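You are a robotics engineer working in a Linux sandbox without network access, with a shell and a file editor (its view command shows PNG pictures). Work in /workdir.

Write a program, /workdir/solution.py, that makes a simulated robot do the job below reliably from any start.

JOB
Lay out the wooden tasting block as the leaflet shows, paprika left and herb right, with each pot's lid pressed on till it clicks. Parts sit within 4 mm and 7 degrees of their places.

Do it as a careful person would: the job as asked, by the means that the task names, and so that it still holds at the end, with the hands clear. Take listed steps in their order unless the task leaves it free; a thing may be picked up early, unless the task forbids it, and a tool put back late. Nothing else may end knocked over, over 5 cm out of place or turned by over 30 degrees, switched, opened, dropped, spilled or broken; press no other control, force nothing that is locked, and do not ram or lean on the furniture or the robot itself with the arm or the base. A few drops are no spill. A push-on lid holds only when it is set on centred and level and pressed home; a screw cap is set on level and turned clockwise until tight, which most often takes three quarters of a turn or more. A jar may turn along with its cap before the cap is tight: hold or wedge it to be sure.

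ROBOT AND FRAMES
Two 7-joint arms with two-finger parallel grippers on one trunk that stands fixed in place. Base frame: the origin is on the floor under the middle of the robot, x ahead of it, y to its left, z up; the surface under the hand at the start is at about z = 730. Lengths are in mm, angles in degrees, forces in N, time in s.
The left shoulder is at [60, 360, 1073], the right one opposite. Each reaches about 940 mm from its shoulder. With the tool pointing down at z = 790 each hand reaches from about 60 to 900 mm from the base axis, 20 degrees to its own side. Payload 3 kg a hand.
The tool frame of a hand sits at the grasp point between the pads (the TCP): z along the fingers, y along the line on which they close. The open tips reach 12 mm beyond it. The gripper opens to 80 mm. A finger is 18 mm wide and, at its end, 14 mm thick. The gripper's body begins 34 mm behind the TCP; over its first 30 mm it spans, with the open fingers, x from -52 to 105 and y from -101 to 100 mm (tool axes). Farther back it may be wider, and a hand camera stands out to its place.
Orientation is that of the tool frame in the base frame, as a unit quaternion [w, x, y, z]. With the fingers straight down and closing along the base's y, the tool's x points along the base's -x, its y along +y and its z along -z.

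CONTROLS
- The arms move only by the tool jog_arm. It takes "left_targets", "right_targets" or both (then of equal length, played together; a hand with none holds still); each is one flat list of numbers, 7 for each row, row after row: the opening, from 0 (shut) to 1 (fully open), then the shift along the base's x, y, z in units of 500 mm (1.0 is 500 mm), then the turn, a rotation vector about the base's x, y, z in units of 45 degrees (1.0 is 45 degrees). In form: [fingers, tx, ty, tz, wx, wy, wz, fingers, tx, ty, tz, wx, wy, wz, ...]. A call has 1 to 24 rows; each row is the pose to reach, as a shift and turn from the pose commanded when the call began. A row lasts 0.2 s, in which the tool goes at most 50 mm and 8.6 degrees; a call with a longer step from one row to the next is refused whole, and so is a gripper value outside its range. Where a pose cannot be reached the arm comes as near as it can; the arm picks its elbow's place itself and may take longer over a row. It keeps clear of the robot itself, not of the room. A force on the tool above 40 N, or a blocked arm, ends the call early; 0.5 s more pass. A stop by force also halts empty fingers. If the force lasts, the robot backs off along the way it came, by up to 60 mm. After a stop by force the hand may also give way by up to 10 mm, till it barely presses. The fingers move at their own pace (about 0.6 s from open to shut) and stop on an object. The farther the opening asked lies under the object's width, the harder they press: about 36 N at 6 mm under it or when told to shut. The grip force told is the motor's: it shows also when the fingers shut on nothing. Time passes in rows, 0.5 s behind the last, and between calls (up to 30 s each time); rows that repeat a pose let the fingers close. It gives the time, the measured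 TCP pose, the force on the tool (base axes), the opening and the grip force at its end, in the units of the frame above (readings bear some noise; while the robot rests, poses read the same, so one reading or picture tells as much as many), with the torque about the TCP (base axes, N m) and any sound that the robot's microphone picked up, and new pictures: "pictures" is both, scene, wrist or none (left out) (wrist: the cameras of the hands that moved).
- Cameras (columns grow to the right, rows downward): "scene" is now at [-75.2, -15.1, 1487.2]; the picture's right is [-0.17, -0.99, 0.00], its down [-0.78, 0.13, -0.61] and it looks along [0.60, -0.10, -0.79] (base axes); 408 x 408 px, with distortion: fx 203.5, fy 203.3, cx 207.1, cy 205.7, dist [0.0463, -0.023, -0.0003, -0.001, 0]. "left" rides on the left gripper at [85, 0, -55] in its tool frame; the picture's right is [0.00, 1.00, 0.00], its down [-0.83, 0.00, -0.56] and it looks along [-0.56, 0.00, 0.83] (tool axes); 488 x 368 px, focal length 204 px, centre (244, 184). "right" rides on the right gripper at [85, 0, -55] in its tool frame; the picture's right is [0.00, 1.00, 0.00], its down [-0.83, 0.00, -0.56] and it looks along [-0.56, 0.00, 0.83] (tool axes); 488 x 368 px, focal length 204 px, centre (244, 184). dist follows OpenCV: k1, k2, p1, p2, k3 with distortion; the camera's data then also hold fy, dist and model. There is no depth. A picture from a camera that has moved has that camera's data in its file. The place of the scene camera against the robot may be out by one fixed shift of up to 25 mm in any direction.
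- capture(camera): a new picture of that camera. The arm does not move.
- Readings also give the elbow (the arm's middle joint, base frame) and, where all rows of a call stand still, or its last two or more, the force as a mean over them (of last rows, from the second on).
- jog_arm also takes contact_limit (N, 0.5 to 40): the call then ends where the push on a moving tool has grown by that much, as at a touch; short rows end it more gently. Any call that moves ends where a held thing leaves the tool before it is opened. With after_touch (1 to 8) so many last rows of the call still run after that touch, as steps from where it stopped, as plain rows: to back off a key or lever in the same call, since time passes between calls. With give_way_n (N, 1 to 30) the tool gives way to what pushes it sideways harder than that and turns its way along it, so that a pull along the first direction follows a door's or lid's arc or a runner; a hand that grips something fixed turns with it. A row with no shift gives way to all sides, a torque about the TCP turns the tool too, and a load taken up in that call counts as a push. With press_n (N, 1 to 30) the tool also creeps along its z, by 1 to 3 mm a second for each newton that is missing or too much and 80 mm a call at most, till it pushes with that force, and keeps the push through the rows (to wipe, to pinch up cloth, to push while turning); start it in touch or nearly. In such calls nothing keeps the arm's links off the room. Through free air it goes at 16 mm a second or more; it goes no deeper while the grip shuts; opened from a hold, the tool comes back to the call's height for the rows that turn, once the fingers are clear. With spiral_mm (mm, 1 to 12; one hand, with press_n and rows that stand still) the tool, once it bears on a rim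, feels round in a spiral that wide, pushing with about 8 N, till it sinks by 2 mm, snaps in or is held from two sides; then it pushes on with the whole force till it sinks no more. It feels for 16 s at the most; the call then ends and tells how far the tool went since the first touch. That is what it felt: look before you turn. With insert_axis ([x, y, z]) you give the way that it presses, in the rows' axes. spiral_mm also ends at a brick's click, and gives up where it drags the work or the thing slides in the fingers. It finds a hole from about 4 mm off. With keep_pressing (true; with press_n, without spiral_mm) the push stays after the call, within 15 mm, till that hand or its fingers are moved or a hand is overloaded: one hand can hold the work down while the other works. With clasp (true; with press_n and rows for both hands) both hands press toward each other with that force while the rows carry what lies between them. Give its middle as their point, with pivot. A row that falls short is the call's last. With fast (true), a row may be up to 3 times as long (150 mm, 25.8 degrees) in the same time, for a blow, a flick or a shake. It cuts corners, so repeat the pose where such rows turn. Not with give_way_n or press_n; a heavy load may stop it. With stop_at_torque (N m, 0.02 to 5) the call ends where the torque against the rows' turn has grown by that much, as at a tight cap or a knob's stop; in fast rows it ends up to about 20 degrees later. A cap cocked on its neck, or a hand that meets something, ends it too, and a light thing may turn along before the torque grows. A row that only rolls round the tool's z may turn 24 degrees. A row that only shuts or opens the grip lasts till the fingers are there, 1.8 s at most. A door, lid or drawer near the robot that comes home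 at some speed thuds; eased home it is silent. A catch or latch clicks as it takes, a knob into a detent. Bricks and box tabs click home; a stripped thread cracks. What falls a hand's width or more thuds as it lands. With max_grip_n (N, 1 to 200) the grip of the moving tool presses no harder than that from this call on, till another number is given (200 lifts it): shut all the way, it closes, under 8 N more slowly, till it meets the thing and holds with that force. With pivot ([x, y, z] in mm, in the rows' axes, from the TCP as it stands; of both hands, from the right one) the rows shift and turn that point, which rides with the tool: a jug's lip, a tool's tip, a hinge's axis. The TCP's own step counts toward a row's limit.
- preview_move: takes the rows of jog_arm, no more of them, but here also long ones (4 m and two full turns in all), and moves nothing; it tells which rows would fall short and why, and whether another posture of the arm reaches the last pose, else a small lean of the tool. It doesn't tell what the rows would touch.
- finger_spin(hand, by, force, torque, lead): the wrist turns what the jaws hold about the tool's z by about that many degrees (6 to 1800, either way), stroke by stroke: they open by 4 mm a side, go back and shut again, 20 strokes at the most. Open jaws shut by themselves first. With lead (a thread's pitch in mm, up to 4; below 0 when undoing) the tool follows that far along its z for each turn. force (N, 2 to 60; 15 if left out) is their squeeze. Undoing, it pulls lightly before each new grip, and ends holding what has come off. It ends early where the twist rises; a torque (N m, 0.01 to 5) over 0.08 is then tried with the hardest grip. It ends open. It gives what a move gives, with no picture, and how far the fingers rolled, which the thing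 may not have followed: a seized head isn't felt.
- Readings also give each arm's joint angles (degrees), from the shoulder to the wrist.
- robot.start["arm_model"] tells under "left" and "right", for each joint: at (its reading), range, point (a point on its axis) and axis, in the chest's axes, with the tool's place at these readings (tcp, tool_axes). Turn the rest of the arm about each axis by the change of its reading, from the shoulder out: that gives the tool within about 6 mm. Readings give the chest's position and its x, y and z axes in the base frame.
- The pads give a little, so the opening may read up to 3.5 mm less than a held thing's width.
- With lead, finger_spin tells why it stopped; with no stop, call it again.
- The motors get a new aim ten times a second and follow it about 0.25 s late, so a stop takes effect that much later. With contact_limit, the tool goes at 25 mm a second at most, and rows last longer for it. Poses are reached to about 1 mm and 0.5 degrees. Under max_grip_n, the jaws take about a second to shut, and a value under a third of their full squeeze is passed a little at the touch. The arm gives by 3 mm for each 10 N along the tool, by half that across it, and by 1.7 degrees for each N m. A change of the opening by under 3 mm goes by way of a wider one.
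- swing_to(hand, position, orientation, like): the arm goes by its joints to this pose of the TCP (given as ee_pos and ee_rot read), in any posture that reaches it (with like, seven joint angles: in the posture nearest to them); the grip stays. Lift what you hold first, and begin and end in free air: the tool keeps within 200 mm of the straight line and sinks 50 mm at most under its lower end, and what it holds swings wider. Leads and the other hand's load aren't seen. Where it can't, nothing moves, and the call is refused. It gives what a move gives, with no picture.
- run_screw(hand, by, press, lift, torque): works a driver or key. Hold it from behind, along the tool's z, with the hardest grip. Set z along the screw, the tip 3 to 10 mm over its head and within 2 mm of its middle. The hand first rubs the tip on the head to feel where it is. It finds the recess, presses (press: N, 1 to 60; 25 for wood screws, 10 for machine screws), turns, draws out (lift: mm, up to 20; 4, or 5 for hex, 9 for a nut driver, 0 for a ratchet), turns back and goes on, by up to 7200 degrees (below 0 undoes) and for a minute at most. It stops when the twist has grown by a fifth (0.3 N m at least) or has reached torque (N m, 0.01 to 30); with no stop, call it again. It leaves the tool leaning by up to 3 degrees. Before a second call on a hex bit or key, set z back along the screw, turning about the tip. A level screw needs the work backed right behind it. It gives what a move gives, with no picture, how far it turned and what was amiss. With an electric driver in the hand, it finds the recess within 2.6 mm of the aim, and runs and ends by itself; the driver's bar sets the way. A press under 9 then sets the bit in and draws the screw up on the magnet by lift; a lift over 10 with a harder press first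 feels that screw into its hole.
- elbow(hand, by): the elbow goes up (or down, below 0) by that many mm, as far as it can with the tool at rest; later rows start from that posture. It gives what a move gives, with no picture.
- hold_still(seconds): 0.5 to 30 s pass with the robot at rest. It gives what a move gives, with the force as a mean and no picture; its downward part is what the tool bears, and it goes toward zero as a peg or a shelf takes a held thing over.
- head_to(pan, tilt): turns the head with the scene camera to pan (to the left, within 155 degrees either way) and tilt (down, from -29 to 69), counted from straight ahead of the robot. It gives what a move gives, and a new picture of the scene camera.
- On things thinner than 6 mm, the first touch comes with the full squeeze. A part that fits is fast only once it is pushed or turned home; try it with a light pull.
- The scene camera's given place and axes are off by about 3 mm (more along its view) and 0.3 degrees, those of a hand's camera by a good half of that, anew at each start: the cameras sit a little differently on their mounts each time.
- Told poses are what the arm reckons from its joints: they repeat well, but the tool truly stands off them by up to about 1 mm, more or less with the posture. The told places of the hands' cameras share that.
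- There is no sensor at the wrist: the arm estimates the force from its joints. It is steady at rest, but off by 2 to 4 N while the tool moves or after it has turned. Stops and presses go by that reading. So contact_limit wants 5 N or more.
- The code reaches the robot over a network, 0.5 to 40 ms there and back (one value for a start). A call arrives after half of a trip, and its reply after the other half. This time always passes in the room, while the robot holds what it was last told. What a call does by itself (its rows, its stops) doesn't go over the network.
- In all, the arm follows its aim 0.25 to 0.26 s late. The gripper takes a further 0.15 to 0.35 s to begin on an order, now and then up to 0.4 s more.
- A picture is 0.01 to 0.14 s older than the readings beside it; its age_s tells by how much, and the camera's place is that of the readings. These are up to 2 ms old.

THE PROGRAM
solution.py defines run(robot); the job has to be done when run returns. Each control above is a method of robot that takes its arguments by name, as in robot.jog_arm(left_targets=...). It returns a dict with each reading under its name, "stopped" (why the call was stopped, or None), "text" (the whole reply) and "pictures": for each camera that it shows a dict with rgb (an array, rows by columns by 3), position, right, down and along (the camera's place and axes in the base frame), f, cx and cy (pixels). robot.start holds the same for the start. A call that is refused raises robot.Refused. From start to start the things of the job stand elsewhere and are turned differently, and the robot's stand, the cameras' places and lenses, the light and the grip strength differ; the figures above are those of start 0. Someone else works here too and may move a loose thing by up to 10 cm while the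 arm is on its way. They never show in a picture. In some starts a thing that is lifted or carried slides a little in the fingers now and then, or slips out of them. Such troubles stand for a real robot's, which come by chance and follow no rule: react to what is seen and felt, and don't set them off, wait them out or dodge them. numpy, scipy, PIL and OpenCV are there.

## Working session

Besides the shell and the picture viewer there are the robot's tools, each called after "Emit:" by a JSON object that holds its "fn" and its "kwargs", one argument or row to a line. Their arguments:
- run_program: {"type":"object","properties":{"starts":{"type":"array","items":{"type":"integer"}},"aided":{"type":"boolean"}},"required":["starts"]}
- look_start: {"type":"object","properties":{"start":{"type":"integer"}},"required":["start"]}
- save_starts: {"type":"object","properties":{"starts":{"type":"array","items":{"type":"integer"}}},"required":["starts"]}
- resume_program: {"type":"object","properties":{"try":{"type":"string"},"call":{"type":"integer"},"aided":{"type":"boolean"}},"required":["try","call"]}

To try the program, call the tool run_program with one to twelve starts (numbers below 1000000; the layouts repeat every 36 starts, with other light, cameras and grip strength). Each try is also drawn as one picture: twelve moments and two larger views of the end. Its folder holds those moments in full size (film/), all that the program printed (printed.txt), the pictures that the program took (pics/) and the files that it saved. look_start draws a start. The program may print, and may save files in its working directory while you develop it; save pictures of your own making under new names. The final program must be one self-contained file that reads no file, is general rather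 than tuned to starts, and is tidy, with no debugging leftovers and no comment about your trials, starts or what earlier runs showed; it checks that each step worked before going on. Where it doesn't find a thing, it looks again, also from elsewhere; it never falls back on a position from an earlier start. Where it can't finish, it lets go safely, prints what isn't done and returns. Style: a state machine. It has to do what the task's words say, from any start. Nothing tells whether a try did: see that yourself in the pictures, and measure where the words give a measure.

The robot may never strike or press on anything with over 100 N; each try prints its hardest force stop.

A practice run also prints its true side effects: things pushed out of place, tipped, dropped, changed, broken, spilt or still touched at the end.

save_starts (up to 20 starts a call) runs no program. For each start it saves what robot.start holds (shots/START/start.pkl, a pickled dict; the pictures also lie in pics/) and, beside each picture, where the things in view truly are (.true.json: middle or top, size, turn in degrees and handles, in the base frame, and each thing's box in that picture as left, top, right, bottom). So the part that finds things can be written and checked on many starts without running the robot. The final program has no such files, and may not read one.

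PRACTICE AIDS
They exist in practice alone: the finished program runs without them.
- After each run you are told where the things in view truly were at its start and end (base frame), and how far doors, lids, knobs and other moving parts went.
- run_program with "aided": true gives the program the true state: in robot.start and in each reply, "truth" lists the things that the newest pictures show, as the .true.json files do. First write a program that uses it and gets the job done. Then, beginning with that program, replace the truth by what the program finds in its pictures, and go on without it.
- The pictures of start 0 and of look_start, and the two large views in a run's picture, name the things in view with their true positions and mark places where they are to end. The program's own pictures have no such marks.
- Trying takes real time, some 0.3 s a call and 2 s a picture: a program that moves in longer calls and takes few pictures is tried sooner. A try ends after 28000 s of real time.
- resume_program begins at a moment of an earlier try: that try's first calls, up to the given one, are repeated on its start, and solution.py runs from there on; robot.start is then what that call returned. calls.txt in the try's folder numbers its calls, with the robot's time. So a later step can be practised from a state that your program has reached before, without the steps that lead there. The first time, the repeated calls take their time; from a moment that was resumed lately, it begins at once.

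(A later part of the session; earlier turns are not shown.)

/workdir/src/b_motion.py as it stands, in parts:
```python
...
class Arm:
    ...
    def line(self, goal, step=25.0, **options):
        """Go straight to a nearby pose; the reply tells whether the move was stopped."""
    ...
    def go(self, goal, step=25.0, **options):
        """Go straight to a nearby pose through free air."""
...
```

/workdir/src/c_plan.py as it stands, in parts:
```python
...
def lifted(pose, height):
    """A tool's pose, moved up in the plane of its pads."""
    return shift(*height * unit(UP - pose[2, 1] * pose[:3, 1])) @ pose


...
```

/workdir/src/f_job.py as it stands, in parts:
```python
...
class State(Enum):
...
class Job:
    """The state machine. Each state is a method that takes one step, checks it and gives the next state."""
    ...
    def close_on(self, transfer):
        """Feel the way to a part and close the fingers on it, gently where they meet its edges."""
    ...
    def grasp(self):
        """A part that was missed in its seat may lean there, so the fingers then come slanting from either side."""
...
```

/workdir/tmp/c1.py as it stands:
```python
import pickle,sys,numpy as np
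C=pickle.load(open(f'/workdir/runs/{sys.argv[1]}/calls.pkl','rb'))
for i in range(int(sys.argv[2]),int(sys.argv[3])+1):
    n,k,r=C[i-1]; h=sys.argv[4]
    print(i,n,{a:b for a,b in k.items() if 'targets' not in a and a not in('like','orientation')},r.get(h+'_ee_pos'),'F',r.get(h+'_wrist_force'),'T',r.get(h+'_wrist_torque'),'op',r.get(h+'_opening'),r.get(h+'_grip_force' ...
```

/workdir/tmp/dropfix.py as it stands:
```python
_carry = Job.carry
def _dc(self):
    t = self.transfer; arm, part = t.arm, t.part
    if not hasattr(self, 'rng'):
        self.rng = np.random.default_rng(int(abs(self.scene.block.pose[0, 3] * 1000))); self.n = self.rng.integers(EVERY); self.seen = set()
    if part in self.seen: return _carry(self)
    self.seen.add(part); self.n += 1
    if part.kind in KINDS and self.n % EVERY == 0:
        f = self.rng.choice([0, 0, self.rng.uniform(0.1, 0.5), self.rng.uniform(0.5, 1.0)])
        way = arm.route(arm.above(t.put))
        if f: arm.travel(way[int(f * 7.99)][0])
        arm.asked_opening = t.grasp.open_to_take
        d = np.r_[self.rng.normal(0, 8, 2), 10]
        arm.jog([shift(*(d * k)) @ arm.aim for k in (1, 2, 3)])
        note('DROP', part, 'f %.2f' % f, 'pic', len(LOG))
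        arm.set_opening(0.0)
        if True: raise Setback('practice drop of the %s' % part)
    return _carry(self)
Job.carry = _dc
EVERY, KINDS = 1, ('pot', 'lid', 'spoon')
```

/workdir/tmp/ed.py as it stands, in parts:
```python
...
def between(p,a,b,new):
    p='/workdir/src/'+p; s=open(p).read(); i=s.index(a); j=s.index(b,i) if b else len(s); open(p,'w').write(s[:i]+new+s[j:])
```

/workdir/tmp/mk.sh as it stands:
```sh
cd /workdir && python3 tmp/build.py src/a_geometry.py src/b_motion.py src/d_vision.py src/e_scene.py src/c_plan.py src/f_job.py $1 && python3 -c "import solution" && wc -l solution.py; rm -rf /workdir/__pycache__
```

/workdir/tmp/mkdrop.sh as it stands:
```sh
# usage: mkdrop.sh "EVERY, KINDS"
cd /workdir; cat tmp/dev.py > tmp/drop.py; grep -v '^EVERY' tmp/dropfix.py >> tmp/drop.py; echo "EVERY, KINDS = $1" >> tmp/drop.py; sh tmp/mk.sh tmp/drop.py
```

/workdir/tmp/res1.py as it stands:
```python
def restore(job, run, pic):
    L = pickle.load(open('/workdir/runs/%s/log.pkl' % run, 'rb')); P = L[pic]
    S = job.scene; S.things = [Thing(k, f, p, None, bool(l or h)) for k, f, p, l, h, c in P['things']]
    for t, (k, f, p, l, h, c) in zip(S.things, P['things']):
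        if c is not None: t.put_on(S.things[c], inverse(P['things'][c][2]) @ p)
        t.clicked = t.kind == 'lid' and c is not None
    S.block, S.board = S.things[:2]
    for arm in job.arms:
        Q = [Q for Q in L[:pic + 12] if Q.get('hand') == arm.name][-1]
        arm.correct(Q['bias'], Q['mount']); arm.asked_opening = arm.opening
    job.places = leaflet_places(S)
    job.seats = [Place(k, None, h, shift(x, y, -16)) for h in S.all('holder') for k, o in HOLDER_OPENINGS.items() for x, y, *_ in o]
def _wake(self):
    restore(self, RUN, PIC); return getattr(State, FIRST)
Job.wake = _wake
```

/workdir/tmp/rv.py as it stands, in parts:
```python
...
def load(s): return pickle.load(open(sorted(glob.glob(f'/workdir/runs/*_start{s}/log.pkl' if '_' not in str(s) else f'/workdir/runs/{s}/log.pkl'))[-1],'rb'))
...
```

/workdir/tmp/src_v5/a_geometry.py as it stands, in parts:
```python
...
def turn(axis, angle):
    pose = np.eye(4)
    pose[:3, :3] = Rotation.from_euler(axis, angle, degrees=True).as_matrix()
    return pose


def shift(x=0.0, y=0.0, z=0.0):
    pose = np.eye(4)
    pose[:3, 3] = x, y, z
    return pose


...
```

Emit:
{"fn": "resume_program", "kwargs": {
  "try": "036_start217",
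  "call": 751,
  "aided": true
}}

```text
start 217: the program ran to its end; ended at 1346 s after 104 calls; force stops 0; side effects: none; picture: runs/037_start217/film.png
truly, at the start (base frame, mm): tasting block middle [628.0, -119.0, 752.0], turned -37.0 degrees; paprika cracker middle [675.0, -293.0, 777.0], turned -90.0 degrees; paprika cracker middle [675.0, 179.0, 777.0], turned -90.0 degrees; paprika cracker middle [675.0, -349.0, 777.0], turned -90.0 degrees; paprika dip pot middle [878.0, 118.0, 759.0], turned -97.0 degrees; tasting spoon middle [657.0, 73.0, 785.0], turned -90.0 degrees; paprika sign middle [693.0, -394.0, 776.0], turned -90.0 degrees; herb cracker middle [675.0, 207.0, 777.0], turned -90.0 degrees; herb cracker middle [675.0, -321.0, 777.0], turned -90.0 degrees; herb cracker middle [675.0, 151.0, 777.0], turned -90.0 degrees; herb dip pot middle [877.0, -288.0, 759.0], turned -136.0 degrees; tasting spoon middle [657.0, -427.0, 785.0], turned -90.0 degrees; herb sign middle [693.0, 106.0, 776.0], turned -90.0 degrees; orange pot lid middle [796.0, -426.0, 746.0], turned 14.0 degrees; green pot lid middle [820.0, 243.0, 746.0], turned 132.0 degrees; slotted holder middle [675.0, -360.0, 750.0], turned -90.0 degrees
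truly, at the end (base frame, mm): tasting block middle [628.0, -119.0, 752.0], turned -37.0 degrees; paprika cracker middle [632.0, -77.0, 779.0], turned -37.0 degrees; paprika cracker middle [592.0, -46.0, 779.0], turned -37.0 degrees; paprika cracker middle [612.0, -62.0, 779.0], turned -37.0 degrees; paprika dip pot middle [570.0, -121.0, 765.0], turned -30.0 degrees; paprika sign middle [563.0, -25.0, 778.0], turned -37.0 degrees; herb cracker middle [668.0, -105.0, 779.0], turned -37.0 degrees; herb cracker middle [676.0, -325.0, 777.0], turned -90.0 degrees; herb cracker middle [688.0, -121.0, 779.0], turned -37.0 degrees; herb dip pot middle [642.0, -176.0, 765.0], turned -93.0 degrees; tasting spoon middle [688.0, -212.0, 787.0], turned -37.0 degrees; herb sign middle [736.0, -156.0, 778.0], turned -37.0 degrees; orange pot lid middle [570.0, -121.0, 783.0], turned 58.0 degrees; green pot lid middle [642.0, -176.0, 783.0], turned 115.0 degrees; slotted holder middle [675.0, -360.0, 750.0], turned -90.0 degrees; red cloth middle [739.0, -614.0, 735.0], its own corners [[874.0, -544.0, 731.0], [867.0, -689.0, 731.0], [617.0, -715.0, 731.0], [609.0, -578.0, 731.0]], 56% lying open
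Not done: 1 x herb cracker
```

```bash
cd /workdir; grep -v " fit " runs/037_start217/notes.txt | cut -c1-120
```

```text
1210.3 #0 SIGHT pic 0
1217.1 #9     lean paprika cracker -74.00000000000006 -6.5 true [6]
1217.1 #9     lean paprika cracker -22.000000000000114 6.5 true [6]
1217.1 #9     lean paprika cracker -48.0 -5.0 true [4]
1221.7 #15     lean herb cracker 22.0 -5.5 true [7]
1221.7 #15     lean herb cracker 48.0 -6.0 true [7]
1221.7 #15 STRAIGHTEN pic 5
1232.0 #20     touch 6 left -0.1 op 2.9
1235.2 #22 STRAIGHTEN pic 5
1244.9 #28     touch 6 left -0.0 op 2.9
1248.1 #30 STRAIGHTEN pic 5
1257.8 #36     touch 6 left 0.3 op 2.9
1260.8 #38 STRAIGHTEN pic 5
1270.2 #44     touch 6 left -0.0 op 2.9
1273.6 #46 STRAIGHTEN pic 5
1283.2 #52     touch 6 left 0.2 op 2.9
1286.6 #54 SIGHT pic 5
1296.0 #64     lean paprika cracker -74.00000000000006 -7.0 true [7]
1296.0 #64     lean paprika cracker -22.000000000000114 -0.5 true [0]
1296.0 #64     lean paprika cracker -48.0 0.0 true [0]
1300.5 #70     lean herb cracker 22.0 -5.5 true [7]
1300.5 #70     lean herb cracker 48.0 0.0 true [0]
1300.5 #70 STRAIGHTEN pic 10
1310.6 #75     touch 6 left 0.2 op 2.9
1313.8 #77 STRAIGHTEN pic 10
1323.5 #83     touch 6 left -0.0 op 2.9
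1326.9 #85 SIGHT pic 10
1336.2 #95     lean paprika cracker -74.00000000000006 1.0 true [0]
1336.2 #95     lean paprika cracker -22.000000000000114 -0.5 true [0]
1336.2 #95     lean paprika cracker -48.0 0.0 true [0]
1340.7 #101     lean herb cracker 22.0 0.5 true [0]
1340.7 #101     lean herb cracker 48.0 0.0 true [0]
1340.7 #101 FINISH pic 15
1345.8 #104 END cpu 3
```

```bash
cd /workdir/tmp; cat dev.py res1.py > res.py; cat >> res.py <<'E'
RUN, PIC, FIRST = '036_start217', 42, 'CHOOSE'
_rel = Job.release
def _r(self):
    _rel(self); return State.DONE
Job.release = _r
E
cd ..; sh tmp/mk.sh tmp/res.py
```

```text
2161 solution.py
```

Emit:
{"fn": "resume_program", "kwargs": {
  "try": "036_start217",
  "call": 224,
  "aided": true
}}

```text
start 217: the program ran to its end; ended at 598 s after 149 calls; force stops 0; side effects: none; picture: runs/038_start217/film.png
truly, at the start (base frame, mm): tasting block middle [628.0, -119.0, 752.0], turned -37.0 degrees; paprika cracker middle [675.0, -293.0, 777.0], turned -90.0 degrees; paprika cracker middle [675.0, 179.0, 777.0], turned -90.0 degrees; paprika cracker middle [675.0, -349.0, 777.0], turned -90.0 degrees; paprika dip pot middle [878.0, 118.0, 759.0], turned -97.0 degrees; tasting spoon middle [657.0, 73.0, 785.0], turned -90.0 degrees; paprika sign middle [693.0, -394.0, 776.0], turned -90.0 degrees; herb cracker middle [675.0, 207.0, 777.0], turned -90.0 degrees; herb cracker middle [675.0, -321.0, 777.0], turned -90.0 degrees; herb cracker middle [675.0, 151.0, 777.0], turned -90.0 degrees; herb dip pot middle [877.0, -288.0, 759.0], turned -136.0 degrees; tasting spoon middle [657.0, -427.0, 785.0], turned -90.0 degrees; herb sign middle [693.0, 106.0, 776.0], turned -90.0 degrees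; orange pot lid middle [796.0, -426.0, 746.0], turned 14.0 degrees; green pot lid middle [820.0, 243.0, 746.0], turned 132.0 degrees; slotted holder middle [675.0, -360.0, 750.0], turned -90.0 degrees
truly, at the end (base frame, mm): tasting block middle [628.0, -119.0, 752.0], turned -37.0 degrees; paprika cracker middle [632.0, -77.0, 779.0], turned -37.0 degrees; paprika cracker middle [591.0, -46.0, 779.0], turned -37.0 degrees; paprika cracker middle [611.0, -62.0, 779.0], turned -37.0 degrees; paprika dip pot middle [878.0, 118.0, 759.0], turned -97.0 degrees; tasting spoon middle [657.0, 73.0, 785.0], turned -90.0 degrees; paprika sign middle [693.0, -394.0, 776.0], turned -90.0 degrees; herb cracker middle [667.0, -105.0, 779.0], turned -37.0 degrees; herb cracker middle [676.0, -325.0, 777.0], turned -90.0 degrees; herb cracker middle [687.0, -120.0, 779.0], turned -37.0 degrees; herb dip pot middle [877.0, -288.0, 759.0], turned -136.0 degrees; tasting spoon middle [657.0, -427.0, 785.0], turned -90.0 degrees; herb sign middle [693.0, 106.0, 776.0], turned -90.0 degrees; orange pot lid middle [796.0, -426.0, 746.0], turned 14.0 degrees; green pot lid middle [820.0, 243.0, 746.0], turned 132.0 degrees; white prep board middle [750.0, -110.0, 735.0], turned -90.0 degrees
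GRASP: the fingers did not get round the herb cracker
GRASP: the fingers did not get round the herb cracker
GRASP: the fingers did not get round the herb cracker
GRASP: the fingers did not get round the herb cracker
GRASP: the fingers did not get round the herb cracker
GRASP: the fingers did not get round the herb cracker
Not done: 1 x herb cracker, 1 x paprika sign, 1 x herb sign, 1 x paprika pot, 1 x herb pot, 1 x paprika lid, 1 x herb lid, 1 x paprika spoon, 1 x herb spoon
```

```bash
cd /workdir; grep -v " fit " runs/038_start217/notes.txt | cut -c1-150
```

```text
 368.4 #0 CHOOSE pic 0
 368.4 #0   plan herb cracker right cost 10 tilt -0 from (674.5 -320.2 744.0 y-89.6 l0.0) to block (686.8 -119.2 746.0 y-37.0 l0.0) spin 0 
 368.4 #0 APPROACH HERB CRACKER pic 0
 382.5 #10 GRASP HERB CRACKER pic 2
 385.3 #12   SETBACK the fingers did not get round the herb cracker
 385.3 #12 RECOVER HERB CRACKER pic 2
 388.6 #14 CHOOSE pic 2
 388.6 #14 SEEK pic 2
 398.3 #23     silhouette cracker 3 q0.84 (671.9 -329.0 810.5 y91.2 l170.1) 
 398.3 #23     confirm herb cracker True 0.56
 398.3 #23 CHOOSE pic 5
 398.3 #23   plan herb cracker right cost 7 tilt -0 from (674.6 -320.6 744.0 y-89.7 l0.0) to block (686.8 -119.2 746.0 y-37.0 l0.0) spin 0 
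 398.3 #23 APPROACH HERB CRACKER pic 5
 412.0 #29 GRASP HERB CRACKER pic 7
 415.3 #31   SETBACK the fingers did not get round the herb cracker
 415.3 #31 RECOVER HERB CRACKER pic 7
 418.7 #33 CHOOSE pic 7
 418.7 #33 SEEK pic 7
 428.5 #42     silhouette cracker 3 q0.83 (673.9 -317.6 745.4 y91.3 l9.9) 
 428.5 #42     confirm herb cracker True 0.57
 428.5 #42 CHOOSE pic 10
 428.5 #42   plan herb cracker right cost 7 tilt -0 from (674.5 -320.5 744.0 y-89.5 l0.0) to block (686.8 -119.2 746.0 y-37.0 l0.0) spin 0 
 428.5 #42 APPROACH HERB CRACKER pic 10
 441.4 #48 GRASP HERB CRACKER pic 12
 444.6 #50   SETBACK the fingers did not get round the herb cracker
 444.6 #50 RECOVER HERB CRACKER pic 12
 447.8 #52 CHOOSE pic 12
 447.8 #52 SEEK pic 12
 457.6 #61     silhouette cracker 3 q0.83 (672.7 -329.2 811.0 y90.9 l169.9) 
 457.6 #61     confirm herb cracker True 0.59
 457.6 #61 CHOOSE pic 15
 457.6 #61   plan herb cracker right cost 7 tilt -0 from (674.7 -320.6 744.0 y-89.6 l0.0) to block (686.8 -119.2 746.0 y-37.0 l0.0) spin 0 
 457.6 #61 APPROACH HERB CRACKER pic 15
 470.9 #67 GRASP HERB CRACKER pic 17
 474.0 #69   SETBACK the fingers did not get round the herb cracker
 474.0 #69 RECOVER HERB CRACKER pic 17
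 477.2 #71 CHOOSE pic 17
 477.2 #71 SEEK pic 17
 486.9 #80     silhouette cracker 3 q0.84 (673.5 -317.8 745.1 y-88.8 l9.5) 
 486.9 #80     confirm herb cracker True 0.61
 486.9 #80 CHOOSE pic 20
 486.9 #80   plan herb cracker right cost 7 tilt -0 from (674.6 -320.6 744.0 y-89.5 l0.0) to block (686.8 -119.2 746.0 y-37.0 l0.0) spin 0 
 486.9 #80 APPROACH HERB CRACKER pic 20
 500.6 #86 GRASP HERB CRACKER pic 22
 504.0 #88   SETBACK the fingers did not get round the herb cracker
 504.0 #88 RECOVER HERB CRACKER pic 22
 507.2 #90 CHOOSE pic 22
 507.2 #90 SEEK pic 22
 516.9 #99     silhouette cracker 3 q0.84 (674.3 -318.1 744.9 y91.4 l9.5) 
 516.9 #99     confirm herb cracker True 0.57
 516.9 #99 CHOOSE pic 25
 516.9 #99   plan herb cracker right cost 7 tilt -0 from (674.5 -320.3 744.0 y-89.6 l0.0) to block (686.8 -119.2 746.0 y-37.0 l0.0) spin 0 
 516.9 #99 APPROACH HERB CRACKER pic 25
 530.7 #105 GRASP HERB CRACKER pic 27
 533.7 #107   SETBACK the fingers did not get round the herb cracker
 533.7 #107 RECOVER HERB CRACKER pic 27
 537.2 #109 CHOOSE pic 27
 537.2 #109 SEEK pic 27
 546.9 #118     silhouette cracker 3 q0.84 (674.6 -317.4 744.8 y-89.0 l10.1) 
 546.9 #118     confirm herb cracker True 0.57
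 546.9 #118 CHOOSE pic 30
 546.9 #118   plan herb cracker left cost 17 tilt -0 from (674.5 151.9 744.0 y-89.8 l0.0) to block (686.8 -119.2 746.0 y-37.0 l0.0) spin 0 
 546.9 #118 APPROACH HERB CRACKER pic 30
 566.5 #127 GRASP HERB CRACKER pic 32
 574.2 #132   held op 2.5
 574.2 #132 CARRY HERB CRACKER pic 32
 579.4 #137 INSERT HERB CRACKER pic 34
 584.3 #139     touch 8 left 12.3 op 1.8
 588.7 #142     touch 8 left 30.2 op 1.8
 594.1 #145     touch 8 left 12.2 op 1.8
 594.1 #145 RELEASE HERB CRACKER pic 34
 597.0 #148     confirm herb cracker True 0.97
 598.4 #149 END cpu 52
```

```bash
cd /workdir; for c in 11 30 49 68; do python3 tmp/c1.py 038_start217 $c $((c+1)) right | cut -c1-170; done; python3 - <<'E'
import pickle,numpy as np
L=pickle.load(open('runs/038_start217/log.pkl','rb'))
for i in (1,6,11,16):
    P=L[i]
    print(i,P['tag'],P['opening'],P['R'][:,1].round(2),P['bias'][:3,3],[{k:v for k,v in x.items() if k not in('box',)} for x in P['truth'] or [] if 'cracker' in x['name'] and x['centre'][1]<-230])
E
```

```text
11 jog_arm {} [674.9, -320.9, 837.1] F [-0.9, -0.7, -0.1] T [0.08, -0.22, -0.14] op 13.0 0.1 
12 jog_arm {'contact_limit': 8} [675.1, -320.4, 822.9] F [-0.4, -0.3, 0.5] T [0.23, -0.11, -0.03] op 13.3 0.1 stopped in row 6 (right hand): the force on the tool changed
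30 jog_arm {} [674.6, -313.9, 837.0] F [-0.1, -0.2, 0.3] T [0.14, 0.02, 0.03] op 13.0 0.1 
31 jog_arm {'contact_limit': 8} [674.4, -317.3, 822.4] F [-1.9, 0.1, 2.6] T [0.16, -0.07, -0.11] op 13.0 0.0 stopped in row 7 (right hand): the force on the tool changed 
49 jog_arm {} [674.3, -327.8, 837.7] F [0.1, 0.3, -1.0] T [0.07, -0.06, -0.04] op 13.0 0.2 
50 jog_arm {'contact_limit': 8} [674.7, -324.2, 822.5] F [-0.7, 0.6, 1.7] T [-0.25, -0.06, 0.06] op 13.3 0.0 stopped in row 6 (right hand): the force on the tool changed 
68 jog_arm {} [674.9, -321.0, 836.8] F [-0.3, -0.3, 0.9] T [0.02, 0.03, -0.01] op 13.0 0.1 
69 jog_arm {'contact_limit': 8} [675.3, -320.9, 822.7] F [0.5, 0.9, 0.9] T [-0.09, -0.03, -0.01] op 13.3 0.1 stopped in row 7 (right hand): the force on the tool changed 
1 approach herb cracker 13.0 [-0.01  1.   -0.  ] [0. 0. 0.] [{'name': 'herb cracker', 'centre': [675.0, -325.0, 777.0], 'size': [3.0, 54.0, 67.0], 'yaw': -90.0, 'tilt': 8, 'foot_top_z': [744.0, 811.0]}]
6 approach herb cracker 13.0 [-0.  1.  0.] [0. 0. 0.] [{'name': 'herb cracker', 'centre': [675.0, -325.0, 777.0], 'size': [3.0, 54.0, 67.0], 'yaw': -90.0, 'tilt': 8, 'foot_top_z': [744.0, 811.0]}]
11 approach herb cracker 13.0 [-0.01  1.   -0.  ] [0. 0. 0.] [{'name': 'herb cracker', 'centre': [675.0, -325.0, 777.0], 'size': [3.0, 54.0, 67.0], 'yaw': -90.0, 'tilt': 8, 'foot_top_z': [744.0, 811.0]}]
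16 approach herb cracker 13.0 [-0.01  1.   -0.  ] [0. 0. 0.] [{'name': 'herb cracker', 'centre': [675.0, -325.0, 777.0], 'size': [3.0, 54.0, 67.0], 'yaw': -90.0, 'tilt': 8, 'foot_top_z': [744.0, 811.0]}]
```

```bash
cd /workdir/tmp; cat > e3.py <<'E'
from ed import *
between('f_job.py','    def grasp(self):','        self.close_on(self.transfer)','''    def grasp(self):
        """A cracker that was missed in its slot may lean there, so its top is then sought to either side in turn."""
        arm, part, take = self.transfer.arm, self.transfer.part, self.transfer.take
        aside = (0, 5.5, -5.5)[len(part.misses) % 3] if part.kind == "cracker" and not part.astray else 0
        part.lost = True
        arm.go(lifted(take, 30) @ shift(y=aside), 8)
        if aside:
            arm.line(lifted(take, 5) @ shift(y=aside), 4, contact_limit=8)
''')
E
python3 e3.py; cd ..; sh tmp/mk.sh tmp/res.py
```

```text
2163 solution.py
```

Emit:
{"fn": "resume_program", "kwargs": {
  "try": "036_start217",
  "call": 224,
  "aided": true
}}

```text
start 217: the program ran to its end; ended at 466 s after 66 calls; force stops 0; side effects: none; picture: runs/039_start217/film.png
truly, at the start (base frame, mm): tasting block middle [628.0, -119.0, 752.0], turned -37.0 degrees; paprika cracker middle [675.0, -293.0, 777.0], turned -90.0 degrees; paprika cracker middle [675.0, 179.0, 777.0], turned -90.0 degrees; paprika cracker middle [675.0, -349.0, 777.0], turned -90.0 degrees; paprika dip pot middle [878.0, 118.0, 759.0], turned -97.0 degrees; tasting spoon middle [657.0, 73.0, 785.0], turned -90.0 degrees; paprika sign middle [693.0, -394.0, 776.0], turned -90.0 degrees; herb cracker middle [675.0, 207.0, 777.0], turned -90.0 degrees; herb cracker middle [675.0, -321.0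, 777.0], turned -90.0 degrees; herb cracker middle [675.0, 151.0, 777.0], turned -90.0 degrees; herb dip pot middle [877.0, -288.0, 759.0], turned -136.0 degrees; tasting spoon middle [657.0, -427.0, 785.0], turned -90.0 degrees; herb sign middle [693.0, 106.0, 776.0], turned -90.0 degrees; orange pot lid middle [796.0, -426.0, 746.0], turned 14.0 degrees; green pot lid middle [820.0, 243.0, 746.0], turned 132.0 degrees; slotted holder middle [675.0, -360.0, 750.0], turned -90.0 degrees
truly, at the end (base frame, mm): tasting block middle [628.0, -119.0, 752.0], turned -37.0 degrees; paprika cracker middle [632.0, -77.0, 779.0], turned -37.0 degrees; paprika cracker middle [591.0, -46.0, 779.0], turned -37.0 degrees; paprika cracker middle [611.0, -62.0, 779.0], turned -37.0 degrees; paprika dip pot middle [878.0, 118.0, 759.0], turned -97.0 degrees; tasting spoon middle [657.0, 73.0, 785.0], turned -90.0 degrees; herb cracker middle [667.0, -105.0, 779.0], turned -37.0 degrees; herb cracker middle [688.0, -119.0, 779.0], turned -37.0 degrees; herb cracker middle [675.0, 151.0, 777.0], turned -90.0 degrees; herb dip pot middle [877.0, -288.0, 759.0], turned -136.0 degrees; herb sign middle [693.0, 106.0, 776.0], turned -90.0 degrees; green pot lid middle [820.0, 243.0, 746.0], turned 132.0 degrees; white prep board middle [750.0, -110.0, 735.0], turned -90.0 degrees; slotted holder middle [675.0, -360.0, 750.0], turned -90.0 degrees; slotted holder middle [675.0, 140.0, 750.0], turned -90.0 degrees; leaflet middle [1023.0, -110.0, 863.0], turned -90.0 degrees
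GRASP: the fingers did not get round the herb cracker
GRASP: the fingers did not get round the herb cracker
Not done: 1 x herb cracker, 1 x paprika sign, 1 x herb sign, 1 x paprika pot, 1 x herb pot, 1 x paprika lid, 1 x herb lid, 1 x paprika spoon, 1 x herb spoon
```

```bash
cd /workdir; grep -v " fit " runs/039_start217/notes.txt | cut -c1-150 | tail -12
```

```text
 429.1 #43     confirm herb cracker True 0.58
 429.1 #43 CHOOSE pic 10
 429.1 #43   plan herb cracker right cost 7 tilt -0 from (674.5 -320.5 744.0 y-89.6 l0.0) to block (686.8 -119.2 746.0 y-37.0 l0.0) spin 0 
 429.1 #43 APPROACH HERB CRACKER pic 10
 442.8 #49 GRASP HERB CRACKER pic 12
 451.4 #55   held op 2.5
 451.4 #55 CARRY HERB CRACKER pic 12
 455.6 #60 INSERT HERB CRACKER pic 14
 461.3 #62     touch 8 left 0.2 op 2.5
 461.3 #62 RELEASE HERB CRACKER pic 14
 464.2 #65     confirm herb cracker True 0.95
 465.6 #66 END cpu 17
```

```bash
cd /workdir; for f in runs/0[0-3]*/notes.txt; do if ! grep -q DROP $f; then awk -v f=$(basename $(dirname $f)) '/^ *[0-9.]+ #[0-9]+ [A-Z_]+ /{st=$3" "$4" "$5} /left the tool/&&/STOPPED/{print f, st}' $f; fi; done | grep -v -E "TAKE_OVER|WITHDRAW" | awk '{print $2,$3,$4}' | sed 's/PAPRIKA //;s/HERB //;s/ pic//' | sort | uniq -c; sh tmp/mkdrop.sh "3, ('cracker','sign','spoon','lid','pot')"
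```

```text
      4 CARRY CRACKER
      2 CARRY SPOON
      3 GRASP CRACKER
      2 GRASP LID
      7 GRASP POT
2163 solution.py
```

Emit:
{"fn": "run_program", "kwargs": {
  "starts": [220,223,225,226,228,229],
  "aided": true
}}

```text
start 220: the program ran to its end; ended at 1166 s after 744 calls; force stops 0; side effects: none; picture: runs/040_start220/film.png
truly, at the start (base frame, mm): tasting block middle [655.0, -210.0, 752.0], turned -90.0 degrees; paprika cracker middle [625.0, -393.0, 777.0], turned -90.0 degrees; paprika cracker middle [625.0, 79.0, 777.0], turned -90.0 degrees; paprika cracker middle [625.0, -449.0, 777.0], turned -90.0 degrees; paprika dip pot middle [765.0, -34.0, 759.0], turned -134.0 degrees; tasting spoon middle [607.0, -27.0, 785.0], turned -90.0 degrees; paprika sign middle [643.0, -494.0, 776.0], turned -90.0 degrees; herb cracker middle [625.0, 107.0, 777.0], turned -90.0 degrees; herb cracker middle [625.0, -421.0, 777.0], turned -90.0 degrees; herb cracker middle [625.0, 51.0, 777.0], turned -90.0 degrees; herb dip pot middle [788.0, -294.0, 759.0], turned -127.0 degrees; tasting spoon middle [607.0, -527.0, 785.0], turned -90.0 degrees; herb sign middle [643.0, 6.0, 776.0], turned -90.0 degrees; orange pot lid middle [762.0, -474.0, 746.0], turned 152.0 degrees; green pot lid middle [794.0, 71.0, 746.0], turned 104.0 degrees; slotted holder middle [625.0, 40.0, 750.0], turned -90.0 degrees
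truly, at the end (base frame, mm): tasting block middle [655.0, -210.0, 752.0], turned -90.0 degrees; paprika cracker middle [690.0, -188.0, 779.0], turned -90.0 degrees; paprika cracker middle [691.0, -136.0, 779.0], turned -90.0 degrees; paprika cracker middle [690.0, -161.0, 779.0], turned -90.0 degrees; paprika dip pot middle [616.0, -164.0, 765.0], turned 26.0 degrees; tasting spoon middle [617.0, -106.0, 787.0], turned -89.0 degrees; paprika sign middle [691.0, -101.0, 778.0], turned -90.0 degrees; herb cracker middle [691.0, -232.0, 779.0], turned -90.0 degrees; herb cracker middle [690.0, -258.0, 779.0], turned -90.0 degrees; herb cracker middle [690.0, -283.0, 779.0], turned -90.0 degrees; herb dip pot middle [618.0, -255.0, 765.0], turned -133.0 degrees; tasting spoon middle [616.0, -314.0, 787.0], turned -90.0 degrees; herb sign middle [690.0, -317.0, 778.0], turned -90.0 degrees; orange pot lid middle [616.0, -164.0, 783.0], turned 167.0 degrees; green pot lid middle [618.0, -255.0, 783.0], turned 107.0 degrees; slotted holder middle [625.0, -460.0, 750.0], turned -90.0 degrees
CARRY: practice drop of the paprika cracker
CARRY: practice drop of the herb cracker
GRASP: the left hand was stopped: stopped in row 1 (left hand): the held thing left the tool; the commanded pose is now the measured one
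CARRY: practice drop of the paprika sign
CARRY: practice drop of the herb pot
CARRY: practice drop of the spoon
Done: every part is in its place, and both lids clicked.

start 223: the program ran to its end; ended at 993 s after 640 calls; force stops 0; side effects: none; picture: runs/040_start223/film.png
truly, at the start (base frame, mm): tasting block middle [541.0, -112.0, 752.0], turned 72.0 degrees; paprika cracker middle [558.0, -298.0, 777.0], turned -92.0 degrees; paprika cracker middle [571.0, 174.0, 777.0], turned -92.0 degrees; paprika cracker middle [557.0, -354.0, 777.0], turned -92.0 degrees; paprika dip pot middle [714.0, 20.0, 759.0], turned -20.0 degrees; tasting spoon middle [550.0, 69.0, 785.0], turned -92.0 degrees; paprika sign middle [573.0, -399.0, 776.0], turned -92.0 degrees; herb cracker middle [572.0, 202.0, 777.0], turned -92.0 degrees; herb cracker middle [557.0, -326.0, 777.0], turned -92.0 degrees; herb cracker middle [570.0, 146.0, 777.0], turned -92.0 degrees; herb dip pot middle [689.0, -293.0, 759.0], turned -171.0 degrees; tasting spoon middle [536.0, -431.0, 785.0], turned -92.0 degrees; herb sign middle [587.0, 101.0, 776.0], turned -92.0 degrees; orange pot lid middle [700.0, -376.0, 746.0], turned 142.0 degrees; green pot lid middle [736.0, 214.0, 746.0], turned -39.0 degrees; slotted holder middle [570.0, 135.0, 750.0], turned -92.0 degrees
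truly, at the end (base frame, mm): tasting block middle [541.0, -112.0, 752.0], turned 72.0 degrees; paprika cracker middle [501.0, -122.0, 779.0], turned 72.0 degrees; paprika cracker middle [487.0, -171.0, 779.0], turned 72.0 degrees; paprika cracker middle [492.0, -146.0, 779.0], turned 72.0 degrees; paprika dip pot middle [564.0, -166.0, 765.0], turned -43.0 degrees; tasting spoon middle [546.0, -223.0, 787.0], turned 72.0 degrees; paprika sign middle [474.0, -204.0, 778.0], turned 72.0 degrees; herb cracker middle [516.0, -80.0, 779.0], turned 72.0 degrees; herb cracker middle [532.0, -31.0, 779.0], turned 72.0 degrees; herb cracker middle [525.0, -56.0, 779.0], turned 72.0 degrees; tasting spoon middle [610.0, -25.0, 787.0], turned 72.0 degrees; herb sign middle [543.0, 2.0, 778.0], turned 72.0 degrees; orange pot lid middle [564.0, -166.0, 783.0], turned 134.0 degrees; green pot lid middle [592.0, -82.0, 783.0], turned -53.0 degrees; slotted holder middle [556.0, -365.0, 750.0], turned -92.0 degrees; red cloth middle [640.0, -614.0, 735.0], its own corners [[775.0, -543.0, 731.0], [768.0, -689.0, 731.0], [517.0, -714.0, 731.0], [510.0, -578.0, 731.0]], 56% lying open
CARRY: practice drop of the paprika cracker
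GRASP: the fingers did not get round the paprika cracker
GRASP: the fingers did not get round the herb cracker
CARRY: practice drop of the herb cracker
CARRY: practice drop of the paprika pot
CARRY: practice drop of the herb lid
Done: every part is in its place, and both lids clicked.

start 225: the program ran to its end; ended at 1003 s after 663 calls; force stops 0; side effects: none; picture: runs/040_start225/film.png
truly, at the start (base frame, mm): tasting block middle [675.0, -112.0, 752.0], turned -57.0 degrees; paprika cracker middle [614.0, -292.0, 777.0], turned -91.0 degrees; paprika cracker middle [622.0, 180.0, 777.0], turned -91.0 degrees; paprika cracker middle [613.0, -348.0, 777.0], turned -91.0 degrees; paprika dip pot middle [718.0, 80.0, 759.0], turned 28.0 degrees; tasting spoon middle [602.0, 74.0, 785.0], turned -91.0 degrees; paprika sign middle [631.0, -393.0, 776.0], turned -91.0 degrees; herb cracker middle [622.0, 208.0, 777.0], turned -91.0 degrees; herb cracker middle [614.0, -320.0, 777.0], turned -91.0 degrees; herb cracker middle [621.0, 152.0, 777.0], turned -91.0 degrees; herb dip pot middle [825.0, -384.0, 759.0], turned -177.0 degrees; tasting spoon middle [594.0, -425.0, 785.0], turned -91.0 degrees; herb sign middle [638.0, 107.0, 776.0], turned -91.0 degrees; orange pot lid middle [781.0, -474.0, 745.0], turned -58.0 degrees; green pot lid middle [842.0, 188.0, 746.0], turned -24.0 degrees; slotted holder middle [613.0, -359.0, 750.0], turned -91.0 degrees
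truly, at the end (base frame, mm): tasting block middle [675.0, -112.0, 752.0], turned -57.0 degrees; paprika cracker middle [692.0, -74.0, 779.0], turned -57.0 degrees; paprika cracker middle [664.0, -30.0, 779.0], turned -57.0 degrees; paprika cracker middle [678.0, -53.0, 779.0], turned -57.0 degrees; paprika dip pot middle [617.0, -95.0, 765.0], turned -116.0 degrees; paprika sign middle [645.0, -3.0, 778.0], turned -57.0 degrees; herb cracker middle [744.0, -155.0, 779.0], turned 123.0 degrees; herb cracker middle [716.0, -111.0, 779.0], turned -57.0 degrees; herb cracker middle [731.0, -133.0, 779.0], turned -56.0 degrees; herb dip pot middle [669.0, -170.0, 765.0], turned -142.0 degrees; tasting spoon middle [700.0, -220.0, 787.0], turned -57.0 degrees; herb sign middle [763.0, -183.0, 778.0], turned -57.0 degrees; orange pot lid middle [617.0, -95.0, 783.0], turned 55.0 degrees; green pot lid middle [669.0, -170.0, 783.0], turned 5.0 degrees; slotted holder middle [613.0, -359.0, 750.0], turned -91.0 degrees; red cloth middle [690.0, -614.0, 735.0], its own corners [[825.0, -543.0, 731.0], [818.0, -689.0, 731.0], [567.0, -714.0, 731.0], [560.0, -578.0, 731.0]], 56% lying open
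CARRY: practice drop of the paprika cracker
CARRY: practice drop of the herb cracker
CARRY: practice drop of the paprika pot
CARRY: practice drop of the herb lid
Done: every part is in its place, and both lids clicked.

start 226: the program ran to its end; ended at 1121 s after 734 calls; force stops 0; side effects: none; picture: runs/040_start226/film.png
truly, at the start (base frame, mm): tasting block middle [705.0, -87.0, 752.0], turned 16.0 degrees; paprika cracker middle [725.0, -293.0, 777.0], turned -90.0 degrees; paprika cracker middle [725.0, 179.0, 777.0], turned -90.0 degrees; paprika cracker middle [725.0, -349.0, 777.0], turned -90.0 degrees; paprika dip pot middle [895.0, 49.0, 759.0], turned 159.0 degrees; tasting spoon middle [707.0, 73.0, 785.0], turned -90.0 degrees; paprika sign middle [743.0, -394.0, 776.0], turned -90.0 degrees; herb cracker middle [725.0, 207.0, 777.0], turned -90.0 degrees; herb cracker middle [725.0, -321.0, 777.0], turned -90.0 degrees; herb cracker middle [725.0, 151.0, 777.0], turned -90.0 degrees; herb dip pot middle [905.0, -293.0, 759.0], turned -121.0 degrees; tasting spoon middle [707.0, -427.0, 785.0], turned -90.0 degrees; herb sign middle [743.0, 106.0, 776.0], turned -90.0 degrees; orange pot lid middle [904.0, -377.0, 746.0], turned 142.0 degrees; green pot lid middle [851.0, 218.0, 746.0], turned 113.0 degrees; slotted holder middle [725.0, 140.0, 750.0], turned -90.0 degrees
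truly, at the end (base frame, mm): tasting block middle [705.0, -87.0, 752.0], turned 16.0 degrees; paprika cracker middle [676.0, -60.0, 779.0], turned 16.0 degrees; paprika cracker middle [625.0, -74.0, 779.0], turned 16.0 degrees; paprika cracker middle [651.0, -67.0, 779.0], turned 16.0 degrees; paprika dip pot middle [673.0, -135.0, 765.0], turned -60.0 degrees; tasting spoon middle [816.0, -96.0, 787.0], turned 15.0 degrees; paprika sign middle [592.0, -83.0, 778.0], turned 16.0 degrees; herb cracker middle [717.0, -48.0, 779.0], turned 16.0 degrees; herb cracker middle [744.0, -41.0, 779.0], turned 16.0 degrees; herb cracker middle [767.0, -35.0, 779.0], turned 16.0 degrees; herb dip pot middle [760.0, -112.0, 765.0], turned -33.0 degrees; tasting spoon middle [615.0, -152.0, 787.0], turned 16.0 degrees; herb sign middle [800.0, -25.0, 778.0], turned 16.0 degrees; orange pot lid middle [673.0, -135.0, 783.0], turned -151.0 degrees; green pot lid middle [760.0, -112.0, 783.0], turned 151.0 degrees; slotted holder middle [725.0, -360.0, 750.0], turned -90.0 degrees
CARRY: practice drop of the paprika cracker
CARRY: practice drop of the herb cracker
CARRY: practice drop of the paprika sign
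CARRY: practice drop of the herb pot
CARRY: practice drop of the spoon
Done: every part is in its place, and both lids clicked.

start 228: the program ran to its end; ended at 1289 s after 798 calls; force stops 0; side effects: none; picture: runs/040_start228/film.png
truly, at the start (base frame, mm): tasting block middle [755.0, -110.0, 752.0], turned -90.0 degrees; paprika cracker middle [725.0, -293.0, 777.0], turned -90.0 degrees; paprika cracker middle [725.0, 179.0, 777.0], turned -90.0 degrees; paprika cracker middle [725.0, -349.0, 777.0], turned -90.0 degrees; paprika dip pot middle [878.0, 56.0, 759.0], turned -140.0 degrees; tasting spoon middle [707.0, 73.0, 785.0], turned -90.0 degrees; paprika sign middle [743.0, -394.0, 776.0], turned -90.0 degrees; herb cracker middle [725.0, 207.0, 777.0], turned -90.0 degrees; herb cracker middle [725.0, -321.0, 777.0], turned -90.0 degrees; herb cracker middle [725.0, 151.0, 777.0], turned -90.0 degrees; herb dip pot middle [894.0, -247.0, 759.0], turned 11.0 degrees; tasting spoon middle [707.0, -427.0, 785.0], turned -90.0 degrees; herb sign middle [743.0, 106.0, 776.0], turned -90.0 degrees; orange pot lid middle [909.0, -400.0, 746.0], turned 25.0 degrees; green pot lid middle [832.0, 160.0, 746.0], turned -48.0 degrees; slotted holder middle [725.0, 140.0, 750.0], turned -90.0 degrees
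truly, at the end (base frame, mm): tasting block middle [755.0, -110.0, 752.0], turned -90.0 degrees; paprika cracker middle [791.0, -88.0, 779.0], turned -90.0 degrees; paprika cracker middle [789.0, -36.0, 779.0], turned -90.0 degrees; paprika cracker middle [790.0, -61.0, 779.0], turned -90.0 degrees; paprika dip pot middle [718.0, -64.0, 765.0], turned -86.0 degrees; tasting spoon middle [717.0, -5.0, 787.0], turned -90.0 degrees; paprika sign middle [789.0, -1.0, 778.0], turned -90.0 degrees; herb cracker middle [790.0, -183.0, 779.0], turned -90.0 degrees; herb cracker middle [791.0, -131.0, 779.0], turned -90.0 degrees; herb cracker middle [790.0, -157.0, 779.0], turned -90.0 degrees; herb dip pot middle [717.0, -154.0, 765.0], turned 0.0 degrees; tasting spoon middle [717.0, -214.0, 787.0], turned -90.0 degrees; herb sign middle [790.0, -218.0, 778.0], turned -90.0 degrees; orange pot lid middle [718.0, -64.0, 783.0], turned 52.0 degrees; green pot lid middle [717.0, -154.0, 783.0], turned -58.0 degrees; slotted holder middle [727.0, -359.0, 750.0], turned -89.0 degrees
CARRY: practice drop of the paprika cracker
CARRY: practice drop of the herb cracker
CARRY: practice drop of the paprika sign
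GRASP: the right hand was stopped: stopped in row 8 (right hand): the held thing left the tool; the commanded pose is now the measured one
CARRY: practice drop of the herb pot
CARRY: practice drop of the spoon
Done: every part is in its place, and both lids clicked.

start 229: the program ran to its end; ended at 1587 s after 956 calls; force stops 0; side effects: none; picture: runs/040_start229/film.png
truly, at the start (base frame, mm): tasting block middle [564.0, -125.0, 752.0], turned 144.0 degrees; paprika cracker middle [576.0, -299.0, 777.0], turned -90.0 degrees; paprika cracker middle [576.0, 173.0, 777.0], turned -90.0 degrees; paprika cracker middle [577.0, -355.0, 777.0], turned -90.0 degrees; paprika dip pot middle [691.0, 153.0, 759.0], turned -168.0 degrees; tasting spoon middle [558.0, 67.0, 785.0], turned -90.0 degrees; paprika sign middle [595.0, -400.0, 776.0], turned -90.0 degrees; herb cracker middle [576.0, 201.0, 777.0], turned -90.0 degrees; herb cracker middle [576.0, -327.0, 777.0], turned -90.0 degrees; herb cracker middle [576.0, 145.0, 777.0], turned -90.0 degrees; herb dip pot middle [778.0, -274.0, 759.0], turned -133.0 degrees; tasting spoon middle [559.0, -433.0, 785.0], turned -90.0 degrees; herb sign middle [594.0, 100.0, 776.0], turned -90.0 degrees; orange pot lid middle [675.0, -435.0, 746.0], turned -22.0 degrees; green pot lid middle [799.0, 171.0, 746.0], turned -21.0 degrees; slotted holder middle [577.0, -366.0, 750.0], turned -90.0 degrees
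truly, at the end (base frame, mm): tasting block middle [565.0, -125.0, 752.0], turned 144.0 degrees; paprika cracker middle [584.0, -181.0, 779.0], turned 144.0 degrees; paprika cracker middle [558.0, -174.0, 796.0], turned -36.0 degrees; paprika cracker middle [604.0, -196.0, 779.0], turned 144.0 degrees; paprika dip pot middle [623.0, -122.0, 765.0], turned -116.0 degrees; tasting spoon middle [672.0, -155.0, 787.0], turned 148.0 degrees; paprika sign middle [631.0, -216.0, 778.0], turned 144.0 degrees; herb cracker middle [527.0, -140.0, 779.0], turned 144.0 degrees; herb cracker middle [507.0, -124.0, 779.0], turned 144.0 degrees; herb cracker middle [559.0, -165.0, 779.0], turned -36.0 degrees; herb dip pot middle [551.0, -67.0, 765.0], turned -68.0 degrees; tasting spoon middle [480.0, -235.0, 741.0], turned -135.0 degrees; herb sign middle [457.0, -89.0, 778.0], turned 144.0 degrees; orange pot lid middle [623.0, -122.0, 783.0], turned 37.0 degrees; green pot lid middle [551.0, -67.0, 783.0], turned -93.0 degrees; slotted holder middle [577.0, -366.0, 750.0], turned -90.0 degrees
CARRY: practice drop of the paprika cracker
GRASP: the fingers did not get round the herb cracker
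CARRY: practice drop of the herb cracker
GRASP: the fingers did not close on the herb cracker
GRASP: the fingers did not close on the herb cracker
CARRY: practice drop of the herb sign
CARRY: practice drop of the paprika lid
GRASP: the fingers did not get round the spoon
CARRY: practice drop of the spoon
Not done: 1 x herb cracker, 1 x herb spoon
```

```bash
cd /workdir; grep -v " fit " runs/040_start229/notes.txt | grep -v -E "CHOOSE pic|RECOVER|APPROACH|RELEASE|held op|INSERT|CARRY" | cut -c1-170 | head -100
```

```text
   0.0 #0 WAKE pic 0
  19.9 #12 SURVEY pic 0
  36.0 #26 CALIBRATE pic 3
  64.0 #48   mount left [ 1.1  0.8 -0. ] [ 1.46 -0.23 -0.11] [-0.13 -0.07 -0.13]
  64.0 #48   mount right [0. 0. 0.] [ 0.75 -0.86  2.26] [-0.13  0.11  0.03]
  64.0 #48 TAKE_STOCK pic 9
  64.0 #48     block (564.8 -124.5 764.0 y143.9 l0.0) 
  64.0 #48     board (652.3 -114.6 740.0 y-89.9 l0.0) 
  64.0 #48     holder (576.7 134.4 760.0 y-90.1 l0.0) 
  64.0 #48     holder (577.5 -364.7 760.0 y-89.9 l0.0) 
  64.0 #48     paprika lid (676.1 -434.6 740.0 y0.0 l0.0) 
  64.0 #48     herb lid (798.3 170.8 743.0 y-0.1 l4.2) 
  64.0 #48     paprika pot (691.8 153.6 740.0 y0.0 l0.0) 
  64.0 #48     herb pot (778.8 -274.5 740.0 y0.0 l0.0) 
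  64.0 #48   plan paprika cracker left cost 8 tilt -0 from (576.7 173.4 744.0 y-90.1 l0.0) to block (562.0 -165.7 746.0 y143.9 l0.0) spin 0 
  78.6 #54 GRASP PAPRIKA CRACKER pic 11
  89.4 #62 DROP paprika cracker f 0.10 pic 11
  91.9 #64 SEEK pic 11
 102.1 #73     silhouette cracker 3 q0.66 (558.7 154.0 822.3 y88.6 l161.2) 
 120.9 #82     silhouette cracker 3 q0.69 (559.8 132.6 758.9 y89.3 l18.8) 
 120.9 #82     paprika cracker (559.8 132.6 758.9 y-90.7 l18.8) 
 120.9 #82   plan paprika cracker right cost 119 tilt 0 from (559.8 132.6 758.9 y-90.7 l18.8) to block (562.0 -165.7 746.0 y143.9 l0.0) spin 0 PINCH w3 at [  0. -18.  61.
 153.8 #93 GRASP PAPRIKA CRACKER pic 19
 167.2 #98 OFFER PAPRIKA CRACKER pic 19
 176.9 #105 TAKE_OVER PAPRIKA CRACKER pic 19
 188.7 #108   taken left False [ -0. -18.  13.] op 4.8 4.2 F [3.1, 0.9, 1.9]
 188.7 #108 WITHDRAW PAPRIKA CRACKER pic 19
 197.7 #114 DIVERT PAPRIKA CRACKER pic 19
 197.7 #114 OFFER PAPRIKA CRACKER pic 19
 207.2 #121 TAKE_OVER PAPRIKA CRACKER pic 19
 217.2 #124   taken right True [ 0.  0. 59.] op 4.8 4.8 F [-0.7, 0.6, -0.5]
 217.2 #124 WITHDRAW PAPRIKA CRACKER pic 19
 225.8 #129 DIVERT PAPRIKA CRACKER pic 19
 225.8 #129   plan paprika cracker right cost 41 tilt -61 from (520.1 -0.0 970.4 y167.6 l61.6) to block (562.0 -165.7 746.0 y143.9 l0.0) spin 180 
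 236.8 #138     touch 8 left 38.3 op 4.8
 241.9 #141     touch 8 left 38.3 op 4.8
 245.4 #144     touch 8 left 38.3 op 4.8
 248.9 #147     touch 8 left 38.1 op 4.8
 252.2 #150     touch 8 left 38.2 op 4.8
 255.6 #153     touch 8 left 38.3 op 4.8
 258.9 #156     touch 8 left 38.1 op 4.8
 263.7 #159     touch 8 left 20.7 op 4.8
 266.5 #162     confirm paprika cracker True 1.00
 267.8 #163   plan paprika cracker right cost 24 tilt -8 from (577.4 -297.7 744.0 y-89.9 l0.0) to block (582.9 -180.6 746.0 y144.0 l0.0) spin 0 
 274.0 #169 GRASP PAPRIKA CRACKER pic 24
 294.1 #181     touch 8 left 0.3 op 2.6
 297.0 #184     confirm paprika cracker True 0.59
 298.4 #185   plan paprika cracker right cost 24 tilt -8 from (577.2 -354.7 744.0 y-89.7 l0.0) to block (604.0 -196.2 746.0 y143.8 l0.0) spin 0 
 306.5 #191 GRASP PAPRIKA CRACKER pic 29
 326.8 #203     touch 8 left -0.2 op 2.6
 329.6 #206     confirm paprika cracker True 0.59
 331.3 #207   plan herb cracker right cost 3 tilt 0 from (577.2 201.6 744.0 y-90.1 l0.0) to block (526.4 -139.3 746.0 y143.8 l0.0) spin 0 
 341.1 #212   plan herb cracker right cost 3 tilt 0 from (576.7 192.6 744.0 y-89.3 l0.0) to block (526.4 -139.3 746.0 y143.8 l0.0) spin 0 
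 345.8 #218 GRASP HERB CRACKER pic 35
 348.2 #220   SETBACK the fingers did not get round the herb cracker
 351.2 #222 SEEK pic 35
 368.1 #235     silhouette cracker 3 q0.85 (564.7 201.6 815.4 y90.4 l158.6) 
 387.9 #244     silhouette cracker 3 q0.85 (564.7 201.2 815.3 y91.0 l158.6) 
 387.9 #244     herb cracker (587.7 193.0 752.9 y-89.0 l21.4) 
 387.9 #244   plan herb cracker left cost 2 tilt 20 from (587.7 193.0 752.9 y-89.0 l21.4) to block (526.4 -139.3 746.0 y143.8 l0.0) spin 0 
 401.2 #250 GRASP HERB CRACKER pic 43
 408.8 #256   HEARD thud
 409.9 #256 DROP herb cracker f 0.00 pic 43
 412.2 #258 SEEK pic 43
 422.1 #267     silhouette cracker 3 q0.91 (647.4 271.1 736.8 y-99.8 l86.1) 
 441.2 #276     silhouette cracker 3 q0.92 (647.4 271.5 736.1 y-101.2 l85.6) 
 441.2 #276     herb cracker (582.1 257.2 741.3 y78.8 l94.4) 
 441.2 #276   plan herb cracker left cost 71 tilt 0 from (582.1 257.2 741.3 y78.8 l94.4) to block (526.4 -139.3 746.0 y143.8 l0.0) spin 0 PINCH w54 at [ 4.  1. 33.]
 458.9 #282 GRASP HERB CRACKER pic 51
 468.0 #285   SETBACK the fingers did not close on the herb cracker
 474.2 #288 SEEK pic 51
 484.6 #297     silhouette cracker 3 q0.92 (639.5 294.2 731.2 y35.8 l87.2) 
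 503.9 #306     silhouette cracker 3 q0.92 (575.5 274.7 734.5 y41.7 l93.2) 
 503.9 #306     herb cracker (575.5 274.7 734.5 y41.7 l93.2) 
 503.9 #306   plan herb cracker left cost 122 tilt 14 from (575.5 274.7 734.5 y41.7 l93.2) to block (526.4 -139.3 746.0 y143.8 l0.0) spin 0 PINCH w67 at [  4. -14.  33.]
 529.0 #313 GRASP HERB CRACKER pic 59
 539.3 #318 OFFER HERB CRACKER pic 59
 548.3 #325 TAKE_OVER HERB CRACKER pic 59
 555.7 #328   taken right False [ 0. 18. 13.] op 2.6 66.2 F [-0.5, -3.7, 0.1]
 555.7 #328 WITHDRAW HERB CRACKER pic 59
 566.0 #334 DIVERT HERB CRACKER pic 59
 566.0 #334 OFFER HERB CRACKER pic 59
 576.4 #341 TAKE_OVER HERB CRACKER pic 59
 581.9 #344   taken left True [ 0.  0. 59.] op 2.6 2.6 F [-0.5, 0.0, 1.5]
 581.9 #344 WITHDRAW HERB CRACKER pic 59
 590.5 #349 DIVERT HERB CRACKER pic 59
 590.5 #349   plan herb cracker left cost 2 tilt 37 from (520.3 0.3 970.5 y170.0 l39.3) to block (526.4 -139.3 746.0 y143.8 l0.0) spin 0 
 602.5 #357     touch 8 left 0.2 op 2.6
 605.4 #360     confirm herb cracker True 0.95
 606.8 #361   plan herb cracker left cost 8 tilt 0 from (577.5 136.4 744.0 y-89.2 l0.0) to block (505.7 -124.0 746.0 y143.7 l0.0) spin 0 
 614.0 #367 GRASP HERB CRACKER pic 64
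 618.4 #370   SETBACK the fingers did not close on the herb cracker
 623.1 #373 SEEK pic 64
 633.6 #382     silhouette cracker 3 q0.02 (577.1 -298.3 744.0 y-89.8 l0.0) seat
 633.6 #382     confirm herb cracker False 0.00
 656.7 #395     silhouette cracker 6 q0.12 (831.8 172.9 749.3 y-167.0 l78.1) 
 684.9 #407     silhouette cracker 3 q0.15 (806.9 172.2 771.9 y-176.8 l136.9) 
 684.9 #407     herb cracker (761.2 169.9 722.9 y3.2 l43.1) LOST
 684.9 #407 SEEK pic 73
 704.3 #416     silhouette cracker 3 q0.15 (805.3 172.8 771.7 y2.4 l138.5) 
```

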